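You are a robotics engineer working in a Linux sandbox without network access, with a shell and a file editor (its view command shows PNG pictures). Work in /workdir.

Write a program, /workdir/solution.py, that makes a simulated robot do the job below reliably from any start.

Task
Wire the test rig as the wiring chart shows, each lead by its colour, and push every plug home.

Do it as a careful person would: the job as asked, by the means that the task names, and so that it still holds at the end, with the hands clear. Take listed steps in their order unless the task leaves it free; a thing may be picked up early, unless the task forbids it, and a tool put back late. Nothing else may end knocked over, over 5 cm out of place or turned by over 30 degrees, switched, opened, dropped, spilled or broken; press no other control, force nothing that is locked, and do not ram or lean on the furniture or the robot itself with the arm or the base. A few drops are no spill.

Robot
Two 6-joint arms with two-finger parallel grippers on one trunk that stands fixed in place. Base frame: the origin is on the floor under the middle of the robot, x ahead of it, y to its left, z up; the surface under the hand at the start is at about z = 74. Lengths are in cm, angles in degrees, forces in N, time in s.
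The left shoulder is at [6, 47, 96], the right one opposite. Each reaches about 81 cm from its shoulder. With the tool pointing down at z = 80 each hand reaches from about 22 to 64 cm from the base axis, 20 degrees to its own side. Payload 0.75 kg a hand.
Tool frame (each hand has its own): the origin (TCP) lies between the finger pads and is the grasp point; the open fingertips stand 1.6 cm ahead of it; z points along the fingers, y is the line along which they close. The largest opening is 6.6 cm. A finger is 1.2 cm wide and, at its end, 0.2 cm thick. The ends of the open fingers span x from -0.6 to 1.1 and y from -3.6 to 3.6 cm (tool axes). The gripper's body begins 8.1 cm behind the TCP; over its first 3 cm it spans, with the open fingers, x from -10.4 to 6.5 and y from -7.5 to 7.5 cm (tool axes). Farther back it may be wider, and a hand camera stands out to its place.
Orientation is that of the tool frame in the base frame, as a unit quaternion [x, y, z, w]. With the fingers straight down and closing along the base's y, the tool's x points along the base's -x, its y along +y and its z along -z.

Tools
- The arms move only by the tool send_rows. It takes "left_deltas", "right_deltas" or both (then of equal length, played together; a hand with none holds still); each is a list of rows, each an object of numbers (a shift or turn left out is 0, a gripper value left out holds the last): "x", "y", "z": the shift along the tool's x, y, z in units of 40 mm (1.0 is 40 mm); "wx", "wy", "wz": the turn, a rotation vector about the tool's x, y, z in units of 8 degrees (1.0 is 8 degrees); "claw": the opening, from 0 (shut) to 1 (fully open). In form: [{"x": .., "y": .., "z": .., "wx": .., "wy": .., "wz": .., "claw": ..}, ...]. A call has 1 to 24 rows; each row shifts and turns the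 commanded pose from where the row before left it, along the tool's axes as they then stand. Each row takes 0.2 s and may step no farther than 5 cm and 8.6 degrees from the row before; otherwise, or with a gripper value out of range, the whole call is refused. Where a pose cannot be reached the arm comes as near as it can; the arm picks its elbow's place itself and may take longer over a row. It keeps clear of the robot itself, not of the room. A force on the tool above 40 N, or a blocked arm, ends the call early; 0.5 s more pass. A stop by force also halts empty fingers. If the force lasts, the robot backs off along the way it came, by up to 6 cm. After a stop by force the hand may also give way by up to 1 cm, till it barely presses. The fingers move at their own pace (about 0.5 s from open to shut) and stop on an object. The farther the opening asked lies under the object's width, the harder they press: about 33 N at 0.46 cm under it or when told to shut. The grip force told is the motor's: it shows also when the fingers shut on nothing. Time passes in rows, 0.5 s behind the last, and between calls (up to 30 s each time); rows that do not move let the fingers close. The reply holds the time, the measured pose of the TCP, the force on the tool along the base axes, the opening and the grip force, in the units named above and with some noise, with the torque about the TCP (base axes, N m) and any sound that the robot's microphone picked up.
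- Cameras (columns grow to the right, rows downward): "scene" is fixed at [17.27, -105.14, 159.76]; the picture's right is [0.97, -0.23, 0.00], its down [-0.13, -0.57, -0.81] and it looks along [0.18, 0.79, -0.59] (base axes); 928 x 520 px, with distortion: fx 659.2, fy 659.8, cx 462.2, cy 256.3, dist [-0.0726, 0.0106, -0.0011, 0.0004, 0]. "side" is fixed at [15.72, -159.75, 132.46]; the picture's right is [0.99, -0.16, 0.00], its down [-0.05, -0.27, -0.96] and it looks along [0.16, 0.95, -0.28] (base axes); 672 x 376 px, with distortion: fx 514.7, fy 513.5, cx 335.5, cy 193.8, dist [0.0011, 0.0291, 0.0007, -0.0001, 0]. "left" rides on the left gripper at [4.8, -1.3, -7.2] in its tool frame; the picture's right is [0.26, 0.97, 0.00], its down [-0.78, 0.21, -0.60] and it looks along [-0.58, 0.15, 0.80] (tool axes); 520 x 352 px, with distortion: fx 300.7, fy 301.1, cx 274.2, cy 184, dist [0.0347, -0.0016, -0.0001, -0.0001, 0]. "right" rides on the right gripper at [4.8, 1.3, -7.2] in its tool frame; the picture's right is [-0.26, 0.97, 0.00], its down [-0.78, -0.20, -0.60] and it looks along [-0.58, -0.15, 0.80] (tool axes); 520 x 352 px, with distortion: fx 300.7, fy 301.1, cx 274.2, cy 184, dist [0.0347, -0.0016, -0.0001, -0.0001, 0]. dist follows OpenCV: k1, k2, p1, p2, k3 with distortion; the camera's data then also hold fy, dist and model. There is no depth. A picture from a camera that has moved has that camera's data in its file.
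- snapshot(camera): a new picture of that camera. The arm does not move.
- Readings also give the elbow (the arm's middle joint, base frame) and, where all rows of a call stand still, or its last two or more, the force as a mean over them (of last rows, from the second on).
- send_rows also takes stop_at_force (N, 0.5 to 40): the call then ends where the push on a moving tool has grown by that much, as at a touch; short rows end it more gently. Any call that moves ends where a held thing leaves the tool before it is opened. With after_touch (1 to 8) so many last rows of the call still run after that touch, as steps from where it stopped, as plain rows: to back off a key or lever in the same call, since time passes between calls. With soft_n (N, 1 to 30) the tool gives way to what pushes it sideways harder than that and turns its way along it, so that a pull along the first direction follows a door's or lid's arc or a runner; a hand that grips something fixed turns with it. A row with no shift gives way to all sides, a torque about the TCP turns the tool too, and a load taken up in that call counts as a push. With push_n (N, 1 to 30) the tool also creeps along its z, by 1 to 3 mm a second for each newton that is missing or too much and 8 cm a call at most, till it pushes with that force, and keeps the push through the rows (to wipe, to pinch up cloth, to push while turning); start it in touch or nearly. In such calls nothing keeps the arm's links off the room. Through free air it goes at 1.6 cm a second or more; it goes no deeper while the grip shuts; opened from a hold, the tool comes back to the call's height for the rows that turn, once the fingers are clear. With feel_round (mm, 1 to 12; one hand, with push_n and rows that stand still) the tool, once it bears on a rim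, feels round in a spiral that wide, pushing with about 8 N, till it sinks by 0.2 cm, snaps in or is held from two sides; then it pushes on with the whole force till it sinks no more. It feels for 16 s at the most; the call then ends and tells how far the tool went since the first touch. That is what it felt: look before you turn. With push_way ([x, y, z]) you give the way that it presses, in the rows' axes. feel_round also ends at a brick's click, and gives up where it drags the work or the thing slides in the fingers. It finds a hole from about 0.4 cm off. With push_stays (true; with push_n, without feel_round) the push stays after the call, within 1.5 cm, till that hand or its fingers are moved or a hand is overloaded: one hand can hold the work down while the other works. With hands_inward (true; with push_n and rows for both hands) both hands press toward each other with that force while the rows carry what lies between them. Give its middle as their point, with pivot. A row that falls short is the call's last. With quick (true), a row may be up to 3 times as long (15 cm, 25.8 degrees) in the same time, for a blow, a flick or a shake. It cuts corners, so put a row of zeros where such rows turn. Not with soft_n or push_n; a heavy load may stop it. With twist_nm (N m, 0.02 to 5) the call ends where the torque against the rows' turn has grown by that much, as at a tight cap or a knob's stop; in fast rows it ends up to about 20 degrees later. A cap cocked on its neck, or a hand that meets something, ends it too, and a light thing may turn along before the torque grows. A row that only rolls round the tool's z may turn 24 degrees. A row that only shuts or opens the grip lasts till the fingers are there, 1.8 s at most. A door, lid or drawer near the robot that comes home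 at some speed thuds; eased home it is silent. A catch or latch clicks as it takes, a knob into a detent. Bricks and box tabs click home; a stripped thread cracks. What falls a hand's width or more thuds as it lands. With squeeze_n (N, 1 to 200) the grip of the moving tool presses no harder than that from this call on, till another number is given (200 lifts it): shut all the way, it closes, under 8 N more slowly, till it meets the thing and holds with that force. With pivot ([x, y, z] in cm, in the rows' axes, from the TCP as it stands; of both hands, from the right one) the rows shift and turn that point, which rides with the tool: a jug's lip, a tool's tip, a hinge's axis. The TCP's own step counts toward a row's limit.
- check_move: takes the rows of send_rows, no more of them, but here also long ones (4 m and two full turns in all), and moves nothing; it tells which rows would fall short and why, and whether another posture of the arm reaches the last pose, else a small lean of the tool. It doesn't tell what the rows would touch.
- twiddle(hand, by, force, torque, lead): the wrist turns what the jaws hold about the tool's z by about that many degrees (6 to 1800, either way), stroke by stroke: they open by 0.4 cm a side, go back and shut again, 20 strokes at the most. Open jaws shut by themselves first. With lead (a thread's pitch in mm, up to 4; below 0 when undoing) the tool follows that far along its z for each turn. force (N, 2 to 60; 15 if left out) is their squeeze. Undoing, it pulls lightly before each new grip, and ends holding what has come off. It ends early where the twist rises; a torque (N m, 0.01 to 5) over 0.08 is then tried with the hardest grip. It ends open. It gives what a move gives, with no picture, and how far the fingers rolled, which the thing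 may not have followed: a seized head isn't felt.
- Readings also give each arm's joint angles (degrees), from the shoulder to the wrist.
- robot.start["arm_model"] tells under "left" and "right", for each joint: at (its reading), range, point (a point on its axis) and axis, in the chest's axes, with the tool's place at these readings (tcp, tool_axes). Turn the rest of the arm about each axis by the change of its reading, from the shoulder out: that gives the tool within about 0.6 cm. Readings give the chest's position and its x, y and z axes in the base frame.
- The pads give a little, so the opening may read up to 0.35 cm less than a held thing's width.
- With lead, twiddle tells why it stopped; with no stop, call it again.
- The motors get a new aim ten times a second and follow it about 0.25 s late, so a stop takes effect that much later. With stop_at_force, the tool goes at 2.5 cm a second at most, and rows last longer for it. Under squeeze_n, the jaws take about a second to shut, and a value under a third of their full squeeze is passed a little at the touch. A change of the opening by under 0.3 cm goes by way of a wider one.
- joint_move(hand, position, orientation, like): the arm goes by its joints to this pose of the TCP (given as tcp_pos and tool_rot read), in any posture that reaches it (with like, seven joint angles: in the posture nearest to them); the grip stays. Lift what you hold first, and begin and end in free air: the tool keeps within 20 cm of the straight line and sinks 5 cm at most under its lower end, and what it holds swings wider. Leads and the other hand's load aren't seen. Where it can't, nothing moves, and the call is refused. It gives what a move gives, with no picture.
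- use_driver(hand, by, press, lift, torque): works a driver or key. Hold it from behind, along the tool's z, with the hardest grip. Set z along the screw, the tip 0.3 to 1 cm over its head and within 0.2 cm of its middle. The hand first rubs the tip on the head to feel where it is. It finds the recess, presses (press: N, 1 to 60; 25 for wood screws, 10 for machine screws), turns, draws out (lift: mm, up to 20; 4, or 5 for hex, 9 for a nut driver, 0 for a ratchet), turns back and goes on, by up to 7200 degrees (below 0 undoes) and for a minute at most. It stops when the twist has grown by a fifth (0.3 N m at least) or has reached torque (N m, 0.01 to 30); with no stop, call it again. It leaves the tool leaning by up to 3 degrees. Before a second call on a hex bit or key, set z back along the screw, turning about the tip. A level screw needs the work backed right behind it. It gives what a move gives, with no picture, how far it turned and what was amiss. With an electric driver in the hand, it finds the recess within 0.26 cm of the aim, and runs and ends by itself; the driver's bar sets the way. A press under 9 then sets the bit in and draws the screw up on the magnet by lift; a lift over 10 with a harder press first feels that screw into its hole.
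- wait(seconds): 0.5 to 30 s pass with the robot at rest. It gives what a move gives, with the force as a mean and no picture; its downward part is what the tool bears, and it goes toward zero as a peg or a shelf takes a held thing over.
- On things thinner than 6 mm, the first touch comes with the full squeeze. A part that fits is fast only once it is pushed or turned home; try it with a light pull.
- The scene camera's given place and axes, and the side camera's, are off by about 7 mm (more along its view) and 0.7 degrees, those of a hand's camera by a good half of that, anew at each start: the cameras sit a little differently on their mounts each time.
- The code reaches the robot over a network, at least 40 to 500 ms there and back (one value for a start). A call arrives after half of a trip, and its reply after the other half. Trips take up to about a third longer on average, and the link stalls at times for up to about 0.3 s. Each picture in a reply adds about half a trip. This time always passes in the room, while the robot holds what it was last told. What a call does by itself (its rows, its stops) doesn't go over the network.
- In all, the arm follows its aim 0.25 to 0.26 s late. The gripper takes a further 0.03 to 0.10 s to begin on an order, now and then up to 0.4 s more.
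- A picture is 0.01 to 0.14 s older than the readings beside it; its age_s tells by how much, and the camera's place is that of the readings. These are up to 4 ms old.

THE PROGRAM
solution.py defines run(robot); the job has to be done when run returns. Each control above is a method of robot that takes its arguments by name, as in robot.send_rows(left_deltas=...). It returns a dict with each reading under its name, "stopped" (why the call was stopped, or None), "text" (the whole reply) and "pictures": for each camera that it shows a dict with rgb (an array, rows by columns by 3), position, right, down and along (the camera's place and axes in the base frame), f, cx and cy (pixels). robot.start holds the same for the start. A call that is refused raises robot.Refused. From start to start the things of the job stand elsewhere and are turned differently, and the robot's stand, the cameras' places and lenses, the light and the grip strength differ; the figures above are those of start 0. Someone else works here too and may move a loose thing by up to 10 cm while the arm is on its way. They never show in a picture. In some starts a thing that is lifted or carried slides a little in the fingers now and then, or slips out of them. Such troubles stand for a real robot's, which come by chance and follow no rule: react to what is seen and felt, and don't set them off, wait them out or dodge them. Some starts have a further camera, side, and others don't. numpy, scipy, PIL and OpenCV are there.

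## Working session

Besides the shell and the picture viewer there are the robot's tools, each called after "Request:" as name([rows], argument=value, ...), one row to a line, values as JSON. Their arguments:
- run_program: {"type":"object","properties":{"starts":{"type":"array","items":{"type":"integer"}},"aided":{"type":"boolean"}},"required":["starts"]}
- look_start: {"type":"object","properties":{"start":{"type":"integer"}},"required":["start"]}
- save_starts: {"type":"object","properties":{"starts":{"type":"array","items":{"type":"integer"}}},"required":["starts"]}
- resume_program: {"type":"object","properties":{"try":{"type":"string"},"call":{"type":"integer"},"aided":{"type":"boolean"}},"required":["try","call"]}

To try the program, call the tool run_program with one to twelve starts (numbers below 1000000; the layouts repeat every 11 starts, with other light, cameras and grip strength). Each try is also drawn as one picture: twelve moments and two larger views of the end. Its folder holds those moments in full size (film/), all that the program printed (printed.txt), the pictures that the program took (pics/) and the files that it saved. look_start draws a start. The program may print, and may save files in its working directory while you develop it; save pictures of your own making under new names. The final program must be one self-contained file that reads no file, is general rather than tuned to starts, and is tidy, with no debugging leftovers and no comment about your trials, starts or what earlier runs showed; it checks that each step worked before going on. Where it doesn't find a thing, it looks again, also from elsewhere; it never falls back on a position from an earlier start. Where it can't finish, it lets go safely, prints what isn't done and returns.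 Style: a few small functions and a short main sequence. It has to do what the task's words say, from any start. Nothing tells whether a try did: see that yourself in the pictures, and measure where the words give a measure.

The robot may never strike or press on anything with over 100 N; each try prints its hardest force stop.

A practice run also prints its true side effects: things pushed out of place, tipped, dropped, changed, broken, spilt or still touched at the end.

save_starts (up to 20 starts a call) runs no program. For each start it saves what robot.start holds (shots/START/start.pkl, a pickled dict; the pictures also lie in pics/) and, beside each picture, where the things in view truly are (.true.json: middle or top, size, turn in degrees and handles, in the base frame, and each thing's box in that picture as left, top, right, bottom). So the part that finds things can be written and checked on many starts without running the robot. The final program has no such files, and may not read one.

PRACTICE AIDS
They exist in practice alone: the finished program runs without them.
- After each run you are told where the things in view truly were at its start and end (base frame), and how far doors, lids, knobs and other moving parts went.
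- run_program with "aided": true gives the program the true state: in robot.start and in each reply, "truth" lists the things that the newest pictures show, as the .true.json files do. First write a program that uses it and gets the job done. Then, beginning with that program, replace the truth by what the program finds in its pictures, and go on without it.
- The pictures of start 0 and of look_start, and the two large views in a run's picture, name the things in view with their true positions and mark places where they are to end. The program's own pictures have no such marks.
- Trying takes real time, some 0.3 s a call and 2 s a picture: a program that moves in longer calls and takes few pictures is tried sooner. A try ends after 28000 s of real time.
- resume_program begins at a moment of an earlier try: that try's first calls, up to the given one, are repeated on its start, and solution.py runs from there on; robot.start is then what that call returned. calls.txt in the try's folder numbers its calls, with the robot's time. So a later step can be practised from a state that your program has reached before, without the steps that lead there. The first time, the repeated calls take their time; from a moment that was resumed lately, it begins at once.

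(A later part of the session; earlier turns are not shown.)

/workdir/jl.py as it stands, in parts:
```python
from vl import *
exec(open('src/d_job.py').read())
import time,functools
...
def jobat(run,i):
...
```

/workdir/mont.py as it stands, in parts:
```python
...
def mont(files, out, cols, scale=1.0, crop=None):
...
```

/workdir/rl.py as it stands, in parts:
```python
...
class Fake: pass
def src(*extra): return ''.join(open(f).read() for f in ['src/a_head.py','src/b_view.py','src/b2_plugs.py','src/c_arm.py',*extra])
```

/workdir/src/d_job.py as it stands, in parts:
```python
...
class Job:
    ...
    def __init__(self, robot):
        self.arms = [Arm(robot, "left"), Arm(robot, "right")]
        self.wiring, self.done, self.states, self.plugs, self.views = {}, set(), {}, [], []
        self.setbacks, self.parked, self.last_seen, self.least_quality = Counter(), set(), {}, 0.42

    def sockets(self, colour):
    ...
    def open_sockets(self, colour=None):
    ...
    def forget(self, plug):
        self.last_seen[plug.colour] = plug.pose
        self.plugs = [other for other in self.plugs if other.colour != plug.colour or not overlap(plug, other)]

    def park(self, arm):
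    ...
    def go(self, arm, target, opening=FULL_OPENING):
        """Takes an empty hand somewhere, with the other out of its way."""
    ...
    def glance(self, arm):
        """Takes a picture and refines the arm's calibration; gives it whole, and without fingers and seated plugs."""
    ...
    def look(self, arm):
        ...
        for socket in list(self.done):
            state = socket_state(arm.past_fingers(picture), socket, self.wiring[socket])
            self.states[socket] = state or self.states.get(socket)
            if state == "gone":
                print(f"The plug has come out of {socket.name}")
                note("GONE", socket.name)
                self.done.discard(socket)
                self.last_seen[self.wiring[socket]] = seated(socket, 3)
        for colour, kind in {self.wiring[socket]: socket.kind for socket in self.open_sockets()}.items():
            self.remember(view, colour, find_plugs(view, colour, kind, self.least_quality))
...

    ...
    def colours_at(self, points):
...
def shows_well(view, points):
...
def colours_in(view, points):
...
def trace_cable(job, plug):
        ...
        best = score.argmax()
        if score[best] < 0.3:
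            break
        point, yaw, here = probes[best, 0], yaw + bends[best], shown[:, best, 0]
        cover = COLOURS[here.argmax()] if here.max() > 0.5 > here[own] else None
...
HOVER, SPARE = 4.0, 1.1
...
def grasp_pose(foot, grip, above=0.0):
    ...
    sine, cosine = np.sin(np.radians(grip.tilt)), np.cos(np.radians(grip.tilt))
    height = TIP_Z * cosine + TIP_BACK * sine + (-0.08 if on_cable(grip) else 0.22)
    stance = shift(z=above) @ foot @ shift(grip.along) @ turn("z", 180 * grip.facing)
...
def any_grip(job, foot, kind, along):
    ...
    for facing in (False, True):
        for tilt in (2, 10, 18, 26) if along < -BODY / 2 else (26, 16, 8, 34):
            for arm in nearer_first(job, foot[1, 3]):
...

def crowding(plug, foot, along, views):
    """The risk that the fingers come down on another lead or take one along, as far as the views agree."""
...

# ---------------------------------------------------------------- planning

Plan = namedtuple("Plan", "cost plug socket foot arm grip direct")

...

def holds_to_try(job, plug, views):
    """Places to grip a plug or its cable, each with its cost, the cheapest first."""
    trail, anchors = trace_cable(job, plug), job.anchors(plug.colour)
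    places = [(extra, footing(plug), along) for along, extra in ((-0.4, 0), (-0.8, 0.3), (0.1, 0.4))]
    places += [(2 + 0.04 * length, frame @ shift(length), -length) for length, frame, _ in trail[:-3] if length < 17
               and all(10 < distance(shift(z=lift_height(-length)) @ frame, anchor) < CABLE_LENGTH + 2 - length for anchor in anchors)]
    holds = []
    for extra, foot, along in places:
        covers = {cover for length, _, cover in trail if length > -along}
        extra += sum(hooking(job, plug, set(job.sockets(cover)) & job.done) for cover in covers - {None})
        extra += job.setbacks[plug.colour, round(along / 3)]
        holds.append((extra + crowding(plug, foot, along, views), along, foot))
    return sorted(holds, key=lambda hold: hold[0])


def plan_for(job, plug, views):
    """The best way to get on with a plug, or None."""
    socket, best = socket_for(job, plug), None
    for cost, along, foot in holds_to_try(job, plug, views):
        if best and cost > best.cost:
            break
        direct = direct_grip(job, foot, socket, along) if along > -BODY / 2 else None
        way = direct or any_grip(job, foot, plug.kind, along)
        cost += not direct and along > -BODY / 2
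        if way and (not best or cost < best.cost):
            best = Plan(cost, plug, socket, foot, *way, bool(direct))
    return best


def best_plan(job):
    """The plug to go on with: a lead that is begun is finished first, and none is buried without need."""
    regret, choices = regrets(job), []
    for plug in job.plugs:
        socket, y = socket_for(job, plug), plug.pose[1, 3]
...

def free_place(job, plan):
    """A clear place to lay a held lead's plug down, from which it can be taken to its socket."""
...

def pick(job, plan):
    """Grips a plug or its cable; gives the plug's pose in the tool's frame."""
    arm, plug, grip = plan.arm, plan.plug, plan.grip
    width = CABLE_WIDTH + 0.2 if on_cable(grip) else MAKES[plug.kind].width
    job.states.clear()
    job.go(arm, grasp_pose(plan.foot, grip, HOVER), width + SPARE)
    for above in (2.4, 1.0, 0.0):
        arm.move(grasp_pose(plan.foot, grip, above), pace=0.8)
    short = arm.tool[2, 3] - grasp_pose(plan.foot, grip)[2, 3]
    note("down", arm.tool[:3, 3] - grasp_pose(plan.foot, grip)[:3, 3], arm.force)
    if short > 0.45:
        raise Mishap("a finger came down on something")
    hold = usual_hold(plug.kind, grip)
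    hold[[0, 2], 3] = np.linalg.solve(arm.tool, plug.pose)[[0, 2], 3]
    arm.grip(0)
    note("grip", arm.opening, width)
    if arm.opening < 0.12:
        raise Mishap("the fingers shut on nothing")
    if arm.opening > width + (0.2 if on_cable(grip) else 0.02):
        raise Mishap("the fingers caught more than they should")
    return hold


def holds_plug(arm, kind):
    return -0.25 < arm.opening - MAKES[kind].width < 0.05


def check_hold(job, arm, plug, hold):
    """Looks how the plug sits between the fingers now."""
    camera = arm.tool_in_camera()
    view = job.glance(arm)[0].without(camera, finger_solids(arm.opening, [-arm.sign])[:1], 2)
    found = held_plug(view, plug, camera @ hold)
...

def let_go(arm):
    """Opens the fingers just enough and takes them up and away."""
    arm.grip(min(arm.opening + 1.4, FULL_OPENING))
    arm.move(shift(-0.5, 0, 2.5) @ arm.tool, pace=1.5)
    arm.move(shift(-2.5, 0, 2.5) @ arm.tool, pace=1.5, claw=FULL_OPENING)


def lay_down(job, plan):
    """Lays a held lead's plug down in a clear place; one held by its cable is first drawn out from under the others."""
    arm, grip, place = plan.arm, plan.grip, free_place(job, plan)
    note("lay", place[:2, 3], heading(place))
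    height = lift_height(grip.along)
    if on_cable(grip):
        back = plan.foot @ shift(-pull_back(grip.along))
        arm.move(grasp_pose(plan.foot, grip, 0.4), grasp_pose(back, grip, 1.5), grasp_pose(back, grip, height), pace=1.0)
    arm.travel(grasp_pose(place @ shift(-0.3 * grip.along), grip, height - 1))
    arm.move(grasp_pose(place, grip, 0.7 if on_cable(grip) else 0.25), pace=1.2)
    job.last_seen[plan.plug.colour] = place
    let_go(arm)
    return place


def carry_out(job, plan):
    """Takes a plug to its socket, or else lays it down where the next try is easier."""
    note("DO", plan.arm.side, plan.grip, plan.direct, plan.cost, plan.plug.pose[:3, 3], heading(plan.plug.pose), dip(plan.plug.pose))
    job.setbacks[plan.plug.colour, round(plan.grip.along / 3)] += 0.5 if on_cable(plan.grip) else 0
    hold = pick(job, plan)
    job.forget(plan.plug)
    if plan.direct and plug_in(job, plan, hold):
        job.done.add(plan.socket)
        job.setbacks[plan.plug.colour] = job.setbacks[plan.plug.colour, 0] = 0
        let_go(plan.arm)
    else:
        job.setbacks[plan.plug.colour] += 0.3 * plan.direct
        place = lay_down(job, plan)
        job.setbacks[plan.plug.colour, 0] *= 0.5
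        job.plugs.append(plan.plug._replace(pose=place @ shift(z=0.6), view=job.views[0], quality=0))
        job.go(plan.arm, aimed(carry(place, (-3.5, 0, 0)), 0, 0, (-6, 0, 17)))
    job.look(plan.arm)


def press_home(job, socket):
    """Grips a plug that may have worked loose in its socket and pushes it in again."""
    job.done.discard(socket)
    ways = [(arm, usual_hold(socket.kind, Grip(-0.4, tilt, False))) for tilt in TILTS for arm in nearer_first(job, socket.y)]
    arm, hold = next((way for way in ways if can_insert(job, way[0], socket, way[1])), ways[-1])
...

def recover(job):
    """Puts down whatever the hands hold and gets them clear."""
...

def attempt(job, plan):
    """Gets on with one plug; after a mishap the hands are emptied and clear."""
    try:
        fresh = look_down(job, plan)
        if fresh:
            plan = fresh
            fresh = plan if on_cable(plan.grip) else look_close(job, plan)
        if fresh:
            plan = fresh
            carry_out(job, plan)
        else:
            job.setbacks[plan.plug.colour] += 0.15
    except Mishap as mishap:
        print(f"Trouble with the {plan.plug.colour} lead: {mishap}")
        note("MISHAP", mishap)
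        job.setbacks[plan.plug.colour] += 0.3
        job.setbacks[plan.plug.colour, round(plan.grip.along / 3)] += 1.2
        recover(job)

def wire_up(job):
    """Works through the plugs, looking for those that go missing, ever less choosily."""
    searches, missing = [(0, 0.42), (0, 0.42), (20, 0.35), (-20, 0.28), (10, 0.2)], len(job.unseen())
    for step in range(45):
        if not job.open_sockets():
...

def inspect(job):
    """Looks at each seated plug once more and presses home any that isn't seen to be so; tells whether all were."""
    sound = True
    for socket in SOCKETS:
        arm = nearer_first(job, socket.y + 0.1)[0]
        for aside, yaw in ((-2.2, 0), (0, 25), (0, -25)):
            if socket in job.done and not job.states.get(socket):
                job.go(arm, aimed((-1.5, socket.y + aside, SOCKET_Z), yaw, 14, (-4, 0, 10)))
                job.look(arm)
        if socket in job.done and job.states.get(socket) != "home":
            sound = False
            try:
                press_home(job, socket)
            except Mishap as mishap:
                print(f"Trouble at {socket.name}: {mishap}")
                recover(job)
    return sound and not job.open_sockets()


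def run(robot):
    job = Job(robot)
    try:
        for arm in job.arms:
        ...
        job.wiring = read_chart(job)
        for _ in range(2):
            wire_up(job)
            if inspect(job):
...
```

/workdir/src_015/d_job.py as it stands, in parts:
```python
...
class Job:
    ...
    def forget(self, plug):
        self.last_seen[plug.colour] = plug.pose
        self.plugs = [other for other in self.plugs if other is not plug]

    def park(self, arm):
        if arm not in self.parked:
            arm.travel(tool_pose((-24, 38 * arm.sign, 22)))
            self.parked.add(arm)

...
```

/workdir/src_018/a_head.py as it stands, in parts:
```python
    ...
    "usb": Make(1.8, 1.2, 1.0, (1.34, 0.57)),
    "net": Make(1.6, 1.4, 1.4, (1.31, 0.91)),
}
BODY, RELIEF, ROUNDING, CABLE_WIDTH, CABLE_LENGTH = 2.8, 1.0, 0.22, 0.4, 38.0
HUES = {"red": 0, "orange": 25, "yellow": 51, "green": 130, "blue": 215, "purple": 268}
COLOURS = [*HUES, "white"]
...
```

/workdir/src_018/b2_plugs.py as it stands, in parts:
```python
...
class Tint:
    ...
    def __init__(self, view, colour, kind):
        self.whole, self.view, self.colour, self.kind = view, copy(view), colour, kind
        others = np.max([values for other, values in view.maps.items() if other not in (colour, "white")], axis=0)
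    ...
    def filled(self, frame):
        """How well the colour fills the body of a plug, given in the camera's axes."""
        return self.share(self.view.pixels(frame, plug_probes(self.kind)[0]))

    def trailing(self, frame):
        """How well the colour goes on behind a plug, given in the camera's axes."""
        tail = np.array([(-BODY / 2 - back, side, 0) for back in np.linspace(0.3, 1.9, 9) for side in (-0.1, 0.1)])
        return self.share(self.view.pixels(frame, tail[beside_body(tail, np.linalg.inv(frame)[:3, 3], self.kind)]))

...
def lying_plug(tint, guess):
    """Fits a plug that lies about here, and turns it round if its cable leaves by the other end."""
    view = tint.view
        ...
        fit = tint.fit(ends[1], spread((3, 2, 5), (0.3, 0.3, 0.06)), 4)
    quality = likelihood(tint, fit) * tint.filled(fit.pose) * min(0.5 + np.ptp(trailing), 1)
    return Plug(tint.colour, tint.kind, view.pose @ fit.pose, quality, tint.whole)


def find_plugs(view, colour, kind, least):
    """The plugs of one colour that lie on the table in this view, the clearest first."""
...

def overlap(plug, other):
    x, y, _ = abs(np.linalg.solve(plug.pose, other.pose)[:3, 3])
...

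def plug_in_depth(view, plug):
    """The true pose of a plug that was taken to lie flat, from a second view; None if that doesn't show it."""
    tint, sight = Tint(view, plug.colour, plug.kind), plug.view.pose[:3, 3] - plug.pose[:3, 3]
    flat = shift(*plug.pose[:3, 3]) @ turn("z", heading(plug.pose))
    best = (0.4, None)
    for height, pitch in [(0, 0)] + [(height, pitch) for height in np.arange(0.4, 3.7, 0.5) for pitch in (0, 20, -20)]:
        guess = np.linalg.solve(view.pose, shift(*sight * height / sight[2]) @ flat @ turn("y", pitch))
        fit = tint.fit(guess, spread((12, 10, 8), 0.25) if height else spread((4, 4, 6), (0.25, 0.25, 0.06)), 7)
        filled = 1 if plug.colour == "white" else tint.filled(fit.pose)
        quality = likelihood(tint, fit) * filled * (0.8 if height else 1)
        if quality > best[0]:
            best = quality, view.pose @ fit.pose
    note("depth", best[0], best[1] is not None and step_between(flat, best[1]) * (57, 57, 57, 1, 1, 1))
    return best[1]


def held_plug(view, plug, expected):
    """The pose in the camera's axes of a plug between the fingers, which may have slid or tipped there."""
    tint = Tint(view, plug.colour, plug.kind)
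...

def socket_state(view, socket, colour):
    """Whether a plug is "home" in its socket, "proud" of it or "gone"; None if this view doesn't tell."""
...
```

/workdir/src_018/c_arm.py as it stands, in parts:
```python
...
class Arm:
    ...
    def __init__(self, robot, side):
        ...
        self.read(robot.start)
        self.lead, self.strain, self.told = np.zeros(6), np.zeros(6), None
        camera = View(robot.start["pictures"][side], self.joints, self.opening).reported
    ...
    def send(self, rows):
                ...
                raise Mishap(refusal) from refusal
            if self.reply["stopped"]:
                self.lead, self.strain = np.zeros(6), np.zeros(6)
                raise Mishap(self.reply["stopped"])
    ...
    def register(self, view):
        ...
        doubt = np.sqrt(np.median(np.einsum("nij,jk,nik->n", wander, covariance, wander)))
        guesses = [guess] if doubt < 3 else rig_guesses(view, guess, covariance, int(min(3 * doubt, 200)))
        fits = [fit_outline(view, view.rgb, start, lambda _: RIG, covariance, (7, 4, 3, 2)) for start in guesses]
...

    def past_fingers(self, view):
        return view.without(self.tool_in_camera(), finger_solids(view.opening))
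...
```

```bash
cd /workdir && python - <<'E'
def sub(path, old, new, count=1):
    s=open(path).read(); assert s.count(old)>=1,(path,old[:60]); assert count!=1 or s.count(old)==1,(old[:60],s.count(old)); open(path,'w').write(s.replace(old,new))
def between(path, a, b, new):
    s=open(path).read(); i=s.index(a); j=s.index(b,i) if b else len(s); open(path,'w').write(s[:i]+new+s[j:])
A,B2,C,D='src/a_head.py','src/b2_plugs.py','src/c_arm.py','src/d_job.py'

sub(A,'''    "net": Make(1.6, 1.4, 1.4, (1.31, 0.91)),
}
''','''    "net": Make(1.6, 1.4, 1.4, (1.31, 0.91)),
    "usb on edge": Make(1.2, 1.8, 1.0, (0.57, 1.34)),
}
''')

# ---- plugs: on-edge shapes, gaps
between(B2,'def find_plugs','def overlap','''def shapes(kind):
    """The ways that a kind of plug can lie and look, each with its likelihood."""
    return [(shape, 1.0 if shape == kind else 0.85) for shape in MAKES if shape.startswith(kind)]


def find_plugs(view, colour, kind, least):
    """The plugs of one colour that lie on the table in this view, the clearest first."""
    if view.pose[0, 3] > -1:
        return []
    tint, guesses, fitted, plugs = Tint(view, colour, kind), [], [], []
    scored = [each for spot in thick_spots(tint) for each in guess_plugs(tint, spot)]
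    for guess, score in sorted(scored, key=lambda each: -each[1]):
        if score > 0.6 and guess[0, 3] < -0.6 and all(distance(guess, other) > 0.8 for other in guesses):
            guesses.append(guess)
    for shape, weight in shapes(kind):
        tint = Tint(view, colour, shape)
        for guess in guesses:
            found, quality = lying_plug(tint, shift(z=MAKES[shape].height / 2 - guess[2, 3]) @ guess)
            fitted.append(Plug(colour, kind, found, weight * quality, view))
    for plug in sorted(fitted, key=lambda each: -each.quality):
        if plug.quality > least and not any(overlap(plug, other) for other in plugs):
            plugs.append(plug)
    return plugs


''')
sub(B2,'''    quality = likelihood(tint, fit) * tint.filled(fit.pose) * min(0.5 + np.ptp(trailing), 1)
    return Plug(tint.colour, tint.kind, view.pose @ fit.pose, quality, tint.whole)
''','''    return view.pose @ fit.pose, likelihood(tint, fit) * tint.filled(fit.pose) * min(0.5 + np.ptp(trailing), 1)
''')
sub(B2,'''"""Fits a plug that lies about here, and turns it round if its cable leaves by the other end."""''','''"""The pose and quality of a plug that lies about here, turned round if its cable leaves by the other end."""''')
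sub(B2,"self.whole, self.view, self.colour, self.kind = view, copy(view), colour, kind","self.view, self.colour, self.kind = copy(view), colour, kind")
sub(B2,'''        return self.share(self.view.pixels(frame, plug_probes(self.kind)[0]))
''','''        return self.share(self.view.pixels(frame, plug_probes(self.kind)[0]))

    def solid(self, frame):
        """The same for close views, where white plugs are too large to stand out from their surroundings."""
        return 1.0 if self.colour == "white" else self.filled(frame)
''')
between(B2,'def plug_in_depth','def held_plug','''def plug_in_depth(view, plug):
    """The true pose of a plug that was taken to lie on the table, from a second view; None if that doesn't show it."""
    sight = plug.view.pose[:3, 3] - plug.pose[:3, 3]
    flat = shift(*plug.pose[:3, 3]) @ turn("z", heading(plug.pose))
    best = (0.4, None)
    for shape, weight in shapes(plug.kind):
        tint = Tint(view, plug.colour, shape)
        for height, pitch in [(0, 0), *grid(np.arange(0.4, 3.7, 0.5), (0, 20, -20))]:
            guess = np.linalg.solve(view.pose, shift(*sight * height / sight[2]) @ flat @ turn("y", pitch))
            fit = tint.fit(guess, spread((12, 10, 8), 0.25) if height else spread((4, 4, 6), (0.25, 0.25, 0.06)), 7)
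            quality = weight * likelihood(tint, fit) * tint.solid(fit.pose) * (0.8 if height else 1)
            if quality > best[0]:
                best = quality, view.pose @ fit.pose
    note("depth", best[0], best[1] is not None and step_between(flat, best[1]) * (57, 57, 57, 1, 1, 1))
    return best[1]


''')
sub(B2,'''        filled = 1 if plug.colour == "white" else tint.filled(fit.pose)
        quality = fit.share * filled * (0.9 if along or up or pitch else 1)''','''        quality = fit.share * tint.solid(fit.pose) * (0.9 if along or up or pitch else 1)''')
between(B2,'def socket_state',None,'''def socket_gap(view, socket, colour):
    """How far a plug stands out of its socket: infinite if it is gone, None if this view doesn't tell."""
    tint, home = Tint(view, colour, socket.kind), np.linalg.solve(view.pose, seated(socket))
    hole = view.project([(0, socket.y + y, SOCKET_Z + z) for y in (-0.1, 0.1) for z in (-0.1, 0.1)])
    sight = unit(np.linalg.inv(home)[:3, 3])
    if not tint.view.sees(hole).all() or home[2, 3] > 27 or sight[0] > -0.25 or sight[2] < 0.25:
        return None
    plate = view.project([(0, socket.y + y, SOCKET_Z + 0.9) for y in (-1.15, 1.15)])
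    if tint.share(hole) < 0.3 and sample(view.rgb, hole).mean() < 0.6 * sample(view.rgb, plate).mean():
        return np.inf
    if home[2, 3] > 22 or not view.sees(view.pixels(home, body_corners(socket.kind))).all():
        return None
    fits = [tint.fit(home @ shift(-gap), spread((1.5, 4, 4), (0.3, 0.1, 0.03)), 6) for gap in (0, 0.6)]
    fit = fits[0] if fits[0].agreeing > 0.9 * fits[1].agreeing else fits[1]
    front = carry(view.pose @ fit.pose, (BODY / 2, 0, 0))
    note("seat", socket.name, fit.agreeing, fit.share, tint.filled(fit.pose), front - (0, socket.y, SOCKET_Z), heading(view.pose @ fit.pose), home[2, 3])
    return -front[0] - 0.08 * (colour == "white") if fit.share > 0.5 and fit.agreeing >= 15 else None

''')

# ---- arm: pops, wider second search
sub(C,"self.lead, self.strain, self.told = np.zeros(6), np.zeros(6), None","self.lead, self.strain, self.told, self.pops = np.zeros(6), np.zeros(6), None, 0")
sub(C,'''            if self.reply["stopped"]:
''','''            self.pops += self.heard("pop")
            if self.reply["stopped"]:
''')
between(C,"        guesses = [guess] if doubt < 3","    def past_fingers",'''        for widening, least_points, least_share in ((1, 30, 0.5), (8, 60, 0.75)):
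            allowed = widening ** 2 * covariance
            starts = [guess] if widening * doubt < 3 else rig_guesses(view, guess, allowed, int(min(3 * widening * doubt, 200)))
            fits = [fit_outline(view, view.rgb, start, lambda _: RIG, allowed, (7, 4, 3, 2)) for start in starts]
            fit = max(fits, key=lambda each: each.agreeing)
            note("reg", widening, round(doubt, 1), fit.agreeing, round(fit.share, 2), np.round(view.pose[:3, 3] - np.linalg.inv(fit.pose)[:3, 3], 2), quiet=fit.share > 0.6 and widening == 1)
            if fit.agreeing >= least_points and fit.share >= least_share:
                self.learn(predict, fit.pose, np.linalg.inv(np.linalg.inv(fit.information + 1e-4 * np.eye(6)) + slack))
                view.pose = self.camera(view, self.calibration)
                return True
            if doubt > 3:
                break
        return False

''')

# ---- job
sub(D,"self.wiring, self.done, self.states, self.plugs, self.views = {}, set(), {}, [], []","self.wiring, self.done, self.gaps, self.plugs, self.views, self.fresh = {}, set(), {}, [], [], []")
sub(D,'''        self.plugs = [other for other in self.plugs if other.colour != plug.colour or not overlap(plug, other)]
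''','''        self.plugs = [other for other in self.plugs if other is not plug]

    def disturb(self):
        """Notes that a hand is about to touch the leads, so that what was measured no longer counts."""
        self.gaps, self.fresh = {}, []
''')
sub(D,'''            state = socket_state(arm.past_fingers(picture), socket, self.wiring[socket])
            self.states[socket] = state or self.states.get(socket)
            if state == "gone":
                print(f"The plug has come out of {socket.name}")
                note("GONE", socket.name)
                self.done.discard(socket)
                self.last_seen[self.wiring[socket]] = seated(socket, 3)
''','''            gap = socket_gap(arm.past_fingers(picture), socket, self.wiring[socket])
            if gap == np.inf:
                print(f"The plug has come out of {socket.name}")
                note("GONE", socket.name)
                self.done.discard(socket)
                self.last_seen[self.wiring[socket]] = seated(socket, 3)
            elif gap is not None:
                self.gaps[socket] = gap
''')
sub(D,'''        if score[best] < 0.3:
            break
''','''        beside = point + np.outer((-0.8, 0.8), (-np.sin(ways[best]), np.cos(ways[best]), 0))
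        if score[best] < 0.3 or (length > 3 and job.colours_at(beside)[own].min() > 0.6):
            break
''')
sub(D,"(-0.08 if on_cable(grip) else 0.22)","(0.0 if on_cable(grip) else 0.22)")
between(D,"def crowding","# ---------------------------------------------------------------- planning",'''def strays(plug, points, views):
    """For each colour, which of these points show it, other than on the plug itself and as far as the views agree."""
    least = np.array([0.4 if colour == "white" else 0.6 for colour in COLOURS])[:, None]
    shown = (colours_in(views[0], points) > least) & views[0].sees(views[0].project(points))
    for view in views[1:]:
        shown[:len(HUES)] &= (colours_in(view, points)[:len(HUES)] > 0.3) | ~view.sees(view.project(points))
    into_plug = np.linalg.inv(plug.pose)
    eye, points = carry(into_plug, views[0].pose[:3, 3]), carry(into_plug, points)
    shown[COLOURS.index(plug.colour)] &= beside_body(points, eye, plug.kind, 0.2)
    shown[-1] &= beside_body(points - (1.5, 0, 0), eye - (1.5, 0, 0), plug.kind, 0) | (points[:, 0] < 0.6)
    return shown


def crowding(plug, foot, along, views):
    """How much of other leads is where the fingers come down, and between them."""
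    make, loose = MAKES[plug.kind], along < -BODY / 2
    side = (CABLE_WIDTH if loose else make.width) / 2
    landing = grid(along + np.linspace(-0.66, 0.66, 5), np.outer((1, -1), side + np.array([0.25, 0.5, 0.8])), (0.2, 1.1, 2.0))
    if loose:
        between = grid(along + np.arange(-pull_back(along) - 1, 1.3, 0.4), (-0.3, 0.3), (0.3, 1.3))
    else:
        between = grid(along + np.linspace(-0.7, 0.7, 5), side * np.array([-0.7, 0, 0.7]), make.height + np.array([0.2, 1.0]))
    shown = strays(plug, carry(foot, np.r_[landing, between]), views)
    own = shown[COLOURS.index(plug.colour)]
    own &= np.r_[(abs(landing[:, 1]) > 0.65) & (landing[:, 2] < 0.5 + (not loose)), np.zeros(len(between), bool)]
    weights = np.r_[np.where(abs(landing[:, 1]) > side + 0.7, 0.3, 1), np.ones(len(between))]
    return weights @ shown.any(0) + weights @ own


def blocked(job, plug, foot, along):
    """Whether a finger would come down on another loose plug."""
    side = (CABLE_WIDTH if along < -BODY / 2 else MAKES[plug.kind].width) / 2 + SPARE / 2 + 0.15
    tips = carry(foot, grid(along + np.array([-0.5, 0, 0.5]), (-side, side), [0.6]))
    return any((abs(carry(np.linalg.inv(other.pose), tips)) < body_corners(other.kind).max(0) + (0.1, 0.1, 1)).all(1).any()
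               for other in job.plugs if other is not plug)


def nose_covered(plug):
    make = MAKES[plug.kind]
    points = grid(np.arange(0.4, BODY / 2 + make.nose, 0.25), (-0.95, -0.3, 0.3, 0.95), (0.6, 1.4))
    return strays(plug, carry(plug.pose, points), [plug.view]).any(0).sum() > 2


def pull_back(along):
    """How far a cable that is gripped there is drawn back before it is lifted."""
    return min(1 - along, 6.0)


def lift_height(along):
    return 2.5 - 0.6 * along


''')
sub(D,'Plan = namedtuple("Plan", "cost plug socket foot arm grip direct")','''# A clean grip takes no other cable along; a direct one takes the plug right into its socket.
Plan = namedtuple("Plan", "cost plug socket foot arm grip clean direct")''')
between(D,"def holds_to_try","def best_plan",'''def holds_to_try(job, plug, views):
    """Places to grip a plug or its cable, each with its cost and whether it is clean, the cheapest first."""
    trail, anchors = trace_cable(job, plug), job.anchors(plug.colour)
    places = [(extra, footing(plug), along) for along, extra in ((-0.4, 0), (-0.8, 0.3), (0.1, 0.3), (0.5, 0.7))]
    places += [(2.4 + 0.06 * length, frame @ shift(length), -length) for length, frame, _ in trail[2:-3] if length < 17
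               and all(10 < distance(shift(z=lift_height(-length)) @ frame, anchor) < CABLE_LENGTH - length for anchor in anchors)]
    holds = []
    for cost, foot, along in places:
        covers = {cover for length, _, cover in trail if length > -along}
        cost += sum(hooking(job, plug, set(job.sockets(cover)) & job.done) for cover in covers - {None})
        cost += job.setbacks[plug.colour, round(along / 3)] + 3 * blocked(job, plug, foot, along)
        crowd = crowding(plug, foot, along, views)
        clean = crowd < 2.5 + 2 * job.setbacks[plug.colour]
        cost += 6 * crowd / (crowd + 5) if along < -BODY / 2 else min(0.3 * crowd, 0.6 + 0.04 * crowd)
        holds.append((cost, along, foot, clean))
    return sorted(holds, key=lambda hold: hold[0])


def plan_for(job, plug, views):
    """The best way to get on with a plug, or None."""
    socket, best = socket_for(job, plug), None
    for cost, along, foot, clean in holds_to_try(job, plug, views):
        if best and cost > best.cost:
            break
        direct = direct_grip(job, foot, socket, along) if clean and along > -BODY / 2 else None
        way = direct or any_grip(job, foot, plug.kind, along)
        cost += 0.8 * (not direct and along > -BODY / 2)
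        if way and (not best or cost < best.cost):
            best = Plan(cost, plug, socket, foot, *way, clean, bool(direct))
    return best


''')
sub(D,"for tilt in (2, 10, 18, 26) if along < -BODY / 2 else (26, 16, 8, 34):","for tilt in (2, 10, 18, 26) if along < -BODY / 2 else (16, 8, 26, 34):")
between(D,"def free_place","def pick",'''def clutter(job, plug, places):
    """How much of other leads there is around each of these places for a plug."""
    cells = grid(np.arange(-28, 0, 0.25), np.arange(-52, 54, 0.25), [0.4])
    shown = job.colours_at(cells)
    itself = [carry(plug.pose, (along, 0, 0)) for along in np.arange(-2, 2.6, 0.5)]
    for point in itself + [frame[:3, 3] for _, frame, _ in trace_cable(job, plug)]:
        shown[COLOURS.index(plug.colour), np.linalg.norm(cells[:, :2] - point[:2], axis=1) < 1.0] = 0
    around = np.r_[grid(np.arange(-2.5, 3.1, 0.5), np.arange(-2.25, 2.3, 0.5), [0]), grid(np.arange(-6, -2.9, 0.5), (-0.5, 0.5), [0])]
    points = around @ places[:, :3, :3].transpose(0, 2, 1) + places[:, None, :3, 3]
    return sample(shown.max(0).reshape(112, -1).astype(np.float32), (points[..., 1::-1] + (52, 28)) * 4).mean(1)


def free_place(job, plan, start, reach):
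    """A clear place within reach of start to lay a held lead's plug down, if possible one that leads on to its socket."""
    plug, grip = plan.plug, plan.grip
    x, y, yaw = grid(np.arange(-21, -5.9, 1.5), np.arange(-46, 48, 1.5), [*range(-80, 81, 20), heading(start)]).T
    places = np.array([shift(*spot[:2]) @ turn("z", spot[2]) for spot in zip(x, y, yaw)])
    held, tail = (((np.linalg.inv(start) @ places @ shift(along))[:, :2, 3] - (along, 0)) for along in (grip.along, grip.along - 10))
    moved = np.linalg.norm(held, axis=1)
    costs = 25 * clutter(job, plug, places) + 0.07 * moved + 0.3 * np.maximum(3 - moved, 0) + 0.025 * abs(y - plan.socket.y)
    costs += 0.03 * np.linalg.norm(tail, axis=1) + 0.08 * np.maximum(-tail[:, 0], 0) + 0.003 * abs(yaw)
    best = (np.inf, start)
    for index in [index for index in np.argsort(costs) if moved[index] < reach][:600]:
        place, cost = places[index], costs[index]
        if cost > best[0]:
            break
        lifted = shift(z=lift_height(grip.along)) @ place @ shift(grip.along)
        if (all(distance(lifted, anchor) < CABLE_LENGTH - 5 + grip.along for anchor in job.anchors(plug.colour))
                and can_grasp(job, plan.arm, place, plug.kind, grip)):
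            onward = all(direct_grip(job, shift(1.5, side) @ place, plan.socket, -0.4) for side in (-2, 2))
            best = min(best, (cost + 0.25 * reach * (not onward), place), key=lambda each: each[0])
    return best[1]


# ---------------------------------------------------------------- handling the plugs

def aimed(target, yaw, tilt, ahead):
    """The tool's pose that has a target at this place in the tool's frame."""
    return tool_pose(target, yaw, tilt) @ shift(*-np.array(ahead))


def look_down(job, arm, place, aside=0.0):
    """Looks at a plug's place and its cable from as steeply above as the arm can."""
    target = carry(place, (-3.5, 0, 0))
    outward = np.degrees(np.arctan2(*(target - arm.shoulder)[1::-1]))
    stances = [aimed(target, yaw + aside, tilt, ahead) for tilt in (-10, 0, 10, 20, 30, 40)
               for ahead in ((-6, 0, 17), (-5, 0, 13)) for yaw in (0, outward)]
    job.go(arm, next((stance for stance in stances if arm.margin(stance) > 3), stances[-1]))
    job.fresh.append(job.look(arm))


def survey_plan(job, plan):
    """Looks from above until the best plan rests on a fresh and steep view; gives that plan, or None."""
    for _ in range(4):
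        if not plan or (plan.plug.view in job.fresh and shows_well(plan.plug.view, plan.plug.pose[:3, 3])):
            return plan
        plug = plan.plug
        look_down(job, nearer_first(job, plug.pose[1, 3] + 5 * plan.arm.sign)[0], plug.pose, 20 * np.sin(7 * job.setbacks[plug.colour]))
        if not any(other.view is job.fresh[-1] and distance(other.pose, plug.pose) < 2.2 for other in job.loose(plug.colour)):
            job.forget(plug)
            job.setbacks[plug.colour] += 0.15
        plan = best_plan(job)
    return None


def look_close(job, plan):
    """Looks at a plug from where it will be gripped, which tells its height; gives the plan that follows, or None."""
    plug, stance = plan.plug, grasp_pose(plan.foot, plan.grip)
    stance = pose(stance[:3, :3], plug.pose[:3, 3]) @ shift(1, 0, -7.4)
    job.go(plan.arm, shift(z=max(5.6 - stance[2, 3], 0)) @ stance)
    _, view = job.glance(plan.arm)
    found = plug_in_depth(view, plug)
    if found is None:
        job.fresh.clear()
        job.setbacks.update({plug.colour: 0.15, (plug.colour, 0): 0.8})
        return None
    job.forget(plug)
    job.plugs.append(plug._replace(pose=found))
    return plan_for(job, job.plugs[-1], [plug.view, view])


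''')
between(D,"def pick","def holds_plug",'''def pick(job, plan):
    """Grips a plug or its cable and draws it out from under other cables; gives the plug's pose in the tool's frame."""
    arm, plug, grip = plan.arm, plan.plug, plan.grip
    width = CABLE_WIDTH + 0.2 if on_cable(grip) else MAKES[plug.kind].width
    job.go(arm, grasp_pose(plan.foot, grip, HOVER), width + SPARE)
    job.disturb()
    for above in (2.4, 1.0, 0.0):
        arm.move(grasp_pose(plan.foot, grip, above), pace=0.8 if above else 0.4)
    short = arm.tool[2, 3] - grasp_pose(plan.foot, grip)[2, 3]
    note("down", arm.tool[:3, 3] - grasp_pose(plan.foot, grip)[:3, 3], arm.force)
    if short > 0.5:
        raise Mishap("a finger came down on something")
    if arm.force[2] > 9:
        arm.move(shift(z=0.08) @ arm.tool)
    hold = usual_hold(plug.kind, grip)
    hold[[0, 2], 3] = np.linalg.solve(arm.tool, plug.pose)[[0, 2], 3]
    arm.grip(0)
    note("grip", arm.opening, width, arm.force)
    if arm.opening < 0.12:
        raise Mishap("the fingers shut on nothing")
    if on_cable(grip) and arm.opening > width + 0.2:
        raise Mishap("the fingers caught more than the cable")
    job.forget(plug)
    if on_cable(grip) or nose_covered(plug):
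        back = plan.foot @ shift(-pull_back(min(grip.along, -2.5)))
        note("back")
        arm.move(grasp_pose(plan.foot, grip, 0.3), grasp_pose(back, grip, 0.8), pace=1.0)
    return hold


''')
sub(D,"return -0.25 < arm.opening - MAKES[kind].width < 0.05","return -0.23 < arm.opening - MAKES[kind].width < 0.05")
between(D,"def let_go","def recover",'''def let_go(arm):
    """Opens the fingers just enough and takes them out and away."""
    arm.grip(min(arm.opening + 1.4, FULL_OPENING))
    arm.move(arm.tool @ shift(z=-2.6), pace=1.5)
    arm.move(shift(-2.0, 0, 2.8) @ arm.tool, pace=1.5, claw=FULL_OPENING)


def rolled_over(job, plan, place):
    """The tool's pose that tips a plug, held by the wrong faces, onto the next one at this place."""
    axis, way = shift(z=MAKES[plan.plug.kind].height / 2), (-1) ** job.setbacks["rolls"]
    job.setbacks["rolls"] += 1
    poses = [grasp_pose(place @ axis @ turn("x", way * roll) @ np.linalg.inv(axis), plan.grip, 1.1) for roll in (55, -55, 42, -42, 0)]
    return next((each for each in poses if fits(job, plan.arm, each, plan.arm.opening + 1.4)), poses[-1])


def lay_down(job, plan):
    """Lays a held lead's plug down in a clear place, not far off if another cable may come along; gives that place."""
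    arm, grip, kind = plan.arm, plan.grip, plan.plug.kind
    held = arm.tool @ np.linalg.inv(grasp_pose(np.eye(4), grip))
    start, low = shift(*held[:2, 3]) @ turn("z", heading(held)), held[2, 3] < 2
    sure = plan.clean and not on_cable(grip) and arm.opening < MAKES[kind].width + 0.05
    place = free_place(job, plan, start, 60 if sure or not low else 9)
    note("lay", start[:2, 3], heading(start), place[:2, 3], heading(place))
    if on_cable(grip):
        height = lift_height(grip.along)
        arm.move(grasp_pose(start, grip, height), grasp_pose(place @ shift(-0.3 * grip.along), grip, height - 1), pace=1.5)
    elif low and distance(start, place) < 9:
        arm.move(grasp_pose(start, grip, 1.0), grasp_pose(place, grip, 1.0), pace=1.2)
    else:
        arm.travel(grasp_pose(place, grip, 3))
    if not on_cable(grip) and not holds_plug(arm, kind) and (plan.clean or arm.opening < MAKES[kind].width):
        note("ROLL", arm.opening)
        tipped = rolled_over(job, plan, place)
        arm.move(shift(z=1) @ tipped, tipped, pace=1.2)
    else:
        arm.move(grasp_pose(place, grip, 0.7 if on_cable(grip) else 0.25), pace=1.2)
    let_go(arm)
    return place


def carry_out(job, plan):
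    """Takes a plug to its socket, or else lays it down where the next try is easier."""
    note("DO", plan.arm.side, plan.grip, plan.clean, plan.direct, plan.cost, plan.plug.colour, plan.plug.pose[:3, 3], heading(plan.plug.pose), dip(plan.plug.pose))
    colour = plan.plug.colour
    hold = pick(job, plan)
    if plan.direct and plug_in(job, plan, hold):
        job.done.add(plan.socket)
        job.setbacks[colour] = job.setbacks[colour, 0] = 0
        let_go(plan.arm)
        job.look(plan.arm)
    else:
        job.last_seen[colour] = place = lay_down(job, plan)
        job.setbacks[colour, 0] *= 0.5 if on_cable(plan.grip) else 1
        job.setbacks.update({colour: 0.3 if plan.direct else 0.1, (colour, round(plan.grip.along / 3)): 0.4})
        look_down(job, plan.arm, place)


def press_home(job, socket):
    """Grips a plug that has worked loose in its socket and pushes it in again."""
    gap = job.gaps.get(socket, 0.2)
    job.done.discard(socket)
    ways = [(arm, usual_hold(socket.kind, Grip(-0.4, tilt, False))) for tilt in TILTS for arm in nearer_first(job, socket.y)]
    arm, hold = next((way for way in ways if can_insert(job, way[0], socket, way[1])), ways[-1])
    tool = seated(socket, gap) @ np.linalg.inv(hold)
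    job.go(arm, shift(-1, 0, HOVER) @ tool, MAKES[socket.kind].width + SPARE)
    job.disturb()
    for above in (1.2, 0):
        arm.move(shift(z=above) @ tool, pace=0.8)
    arm.grip(0)
    note("PRESS", socket.name, gap, arm.opening)
    if arm.opening > 0.8:
        job.done.add(socket)
        for force, share in ((6, 0.5), (10, 1), (14, 1), (0, 1)):
            arm.move(shift(share * gap + 0.015 * force) @ tool, pace=0.3, push=force)
    let_go(arm)
    job.look(arm)


''')
between(D,"def attempt","def wire_up",'''def attempt(job, plan):
    """Gets on with one plug; after a mishap the hands are emptied and clear."""
    try:
        for look in (survey_plan, look_close):
            fresh = plan if look is look_close and on_cable(plan.grip) else look(job, plan)
            if not fresh:
                return
            plan = fresh
        carry_out(job, plan)
    except Mishap as mishap:
        print(f"Trouble with the {plan.plug.colour} lead: {mishap}")
        note("MISHAP", mishap)
        job.setbacks.update({plan.plug.colour: 0.3, (plan.plug.colour, round(plan.grip.along / 3)): 1.2})
        recover(job)


''')
sub(D,'''        attempt(job, plan)
''','''        pops = sum(arm.pops for arm in job.arms)
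        attempt(job, plan)
        if sum(arm.pops for arm in job.arms) > pops:
            note("POP")
            inspect(job)
''')
between(D,"def inspect","def run",'''def inspect(job):
    """Measures how each plug sits and presses home any that isn't seen to be so; tells whether all were."""
    for socket in SOCKETS:
        arm = nearer_first(job, socket.y + 0.1)[0]
        for aside, yaw in ((-2.2, 0), (0, 25), (0, -25)):
            if socket in job.done and socket not in job.gaps:
                job.go(arm, aimed((-1.5, socket.y + aside, SOCKET_Z), yaw, 14, (-4, 0, 10)))
                job.look(arm)
    gaps = {socket: job.gaps.get(socket, 0.25) for socket in SOCKETS if socket in job.done}
    note("gaps", np.array(list(gaps.values())))
    loose = [socket for socket, gap in gaps.items() if gap > (0.3 if job.setbacks[socket] else 0.16)]
    for socket in loose:
        job.setbacks[socket] += 1
        try:
            press_home(job, socket, gaps[socket])
        except Mishap as mishap:
            print(f"Trouble at {socket.name}: {mishap}")
            recover(job)
    return not loose and not job.open_sockets()


''')
sub(D,'''def press_home(job, socket):
    """Grips a plug that has worked loose in its socket and pushes it in again."""
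    gap = job.gaps.get(socket, 0.2)
''','''def press_home(job, socket, gap):
    """Grips a plug that has worked loose in its socket and pushes it in again."""
''')
sub(D,'''        for _ in range(2):
            wire_up(job)''','''        for _ in range(4):
            wire_up(job)''')
sub(D,"for step in range(45):","for step in range(40):")
E
./mk.sh; cat > t6.py <<'E'
from jl import *
import sys
ims=[]
cases=[('018_start0',62),('018_start0',173),('018_start0',262),('018_start0',353),('018_start0',406),('018_start0',421),('018_start0',487),('018_start3',85),('018_start3',433),('018_start3',378),('018_start1',255),('018_start1',290),('018_start1',104),('018_start2',349),('018_start2',463),('018_start2',441)]
for run,i in cases:
    job=jobat(run,i); t=time.time(); plan=best_plan(job); t1=time.time()-t; p=plan.plug; lines=[]
    txt=f'{p.colour} {plan.grip.along:.1f} {"clean" if plan.clean else ""} {"direct" if plan.direct else ""} {"back" if nose_covered(p) else ""} {plan.cost:.1f}'
    if not plan.direct:
        start=plan.foot@shift(-pull_back(min(plan.grip.along,-2.5))*(on_cable(plan.grip) or nose_covered(p)))
        pl=free_place(job,plan,start,60 if plan.clean and not on_cable(plan.grip) else 9); lines=[carry(pl,[(x,0,0.5) for x in np.arange(-4,2.5,.5)])]
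    print(run,i,txt,round(t1,1),round(time.time()-t-t1,1))
    ims.append(draw(p.view,[p],lines,txt))
mont(ims,'v/a.png',4,.77)
E
python t6.py
```

```text
018_start0 62 red -0.4   back 1.9 0.1 0.4
018_start0 173 orange -0.4   back 2.1 0.1 0.5
018_start0 262 purple -0.4    2.1 0.2 0.9
018_start0 353 blue -0.8 clean direct back 0.3 0.2 0.0
018_start0 406 blue -0.4 clean direct back 0.0 0.1 0.0
018_start0 421 blue -0.4 clean direct back 0.0 0.1 0.0
018_start0 487 green -0.4   back 1.7 0.1 0.5
018_start3 85 orange 0.1 clean direct  0.9 0.2 0.0
018_start3 433 yellow -8.3 clean   2.9 0.2 0.5
018_start3 378 purple -0.4 clean direct back 0.6 0.1 0.0
018_start1 255 green -0.4   back 1.8 0.1 0.4
018_start1 290 green -0.4   back 1.8 0.0 0.4
018_start1 104 orange 0.5 clean direct  1.4 0.1 0.0
018_start2 349 blue -13.8 clean  back 3.2 0.5 0.3
018_start2 463 red -16.3 clean  back 3.4 0.1 0.4
018_start2 441 purple -4.8 clean   2.7 0.3 0.4
```

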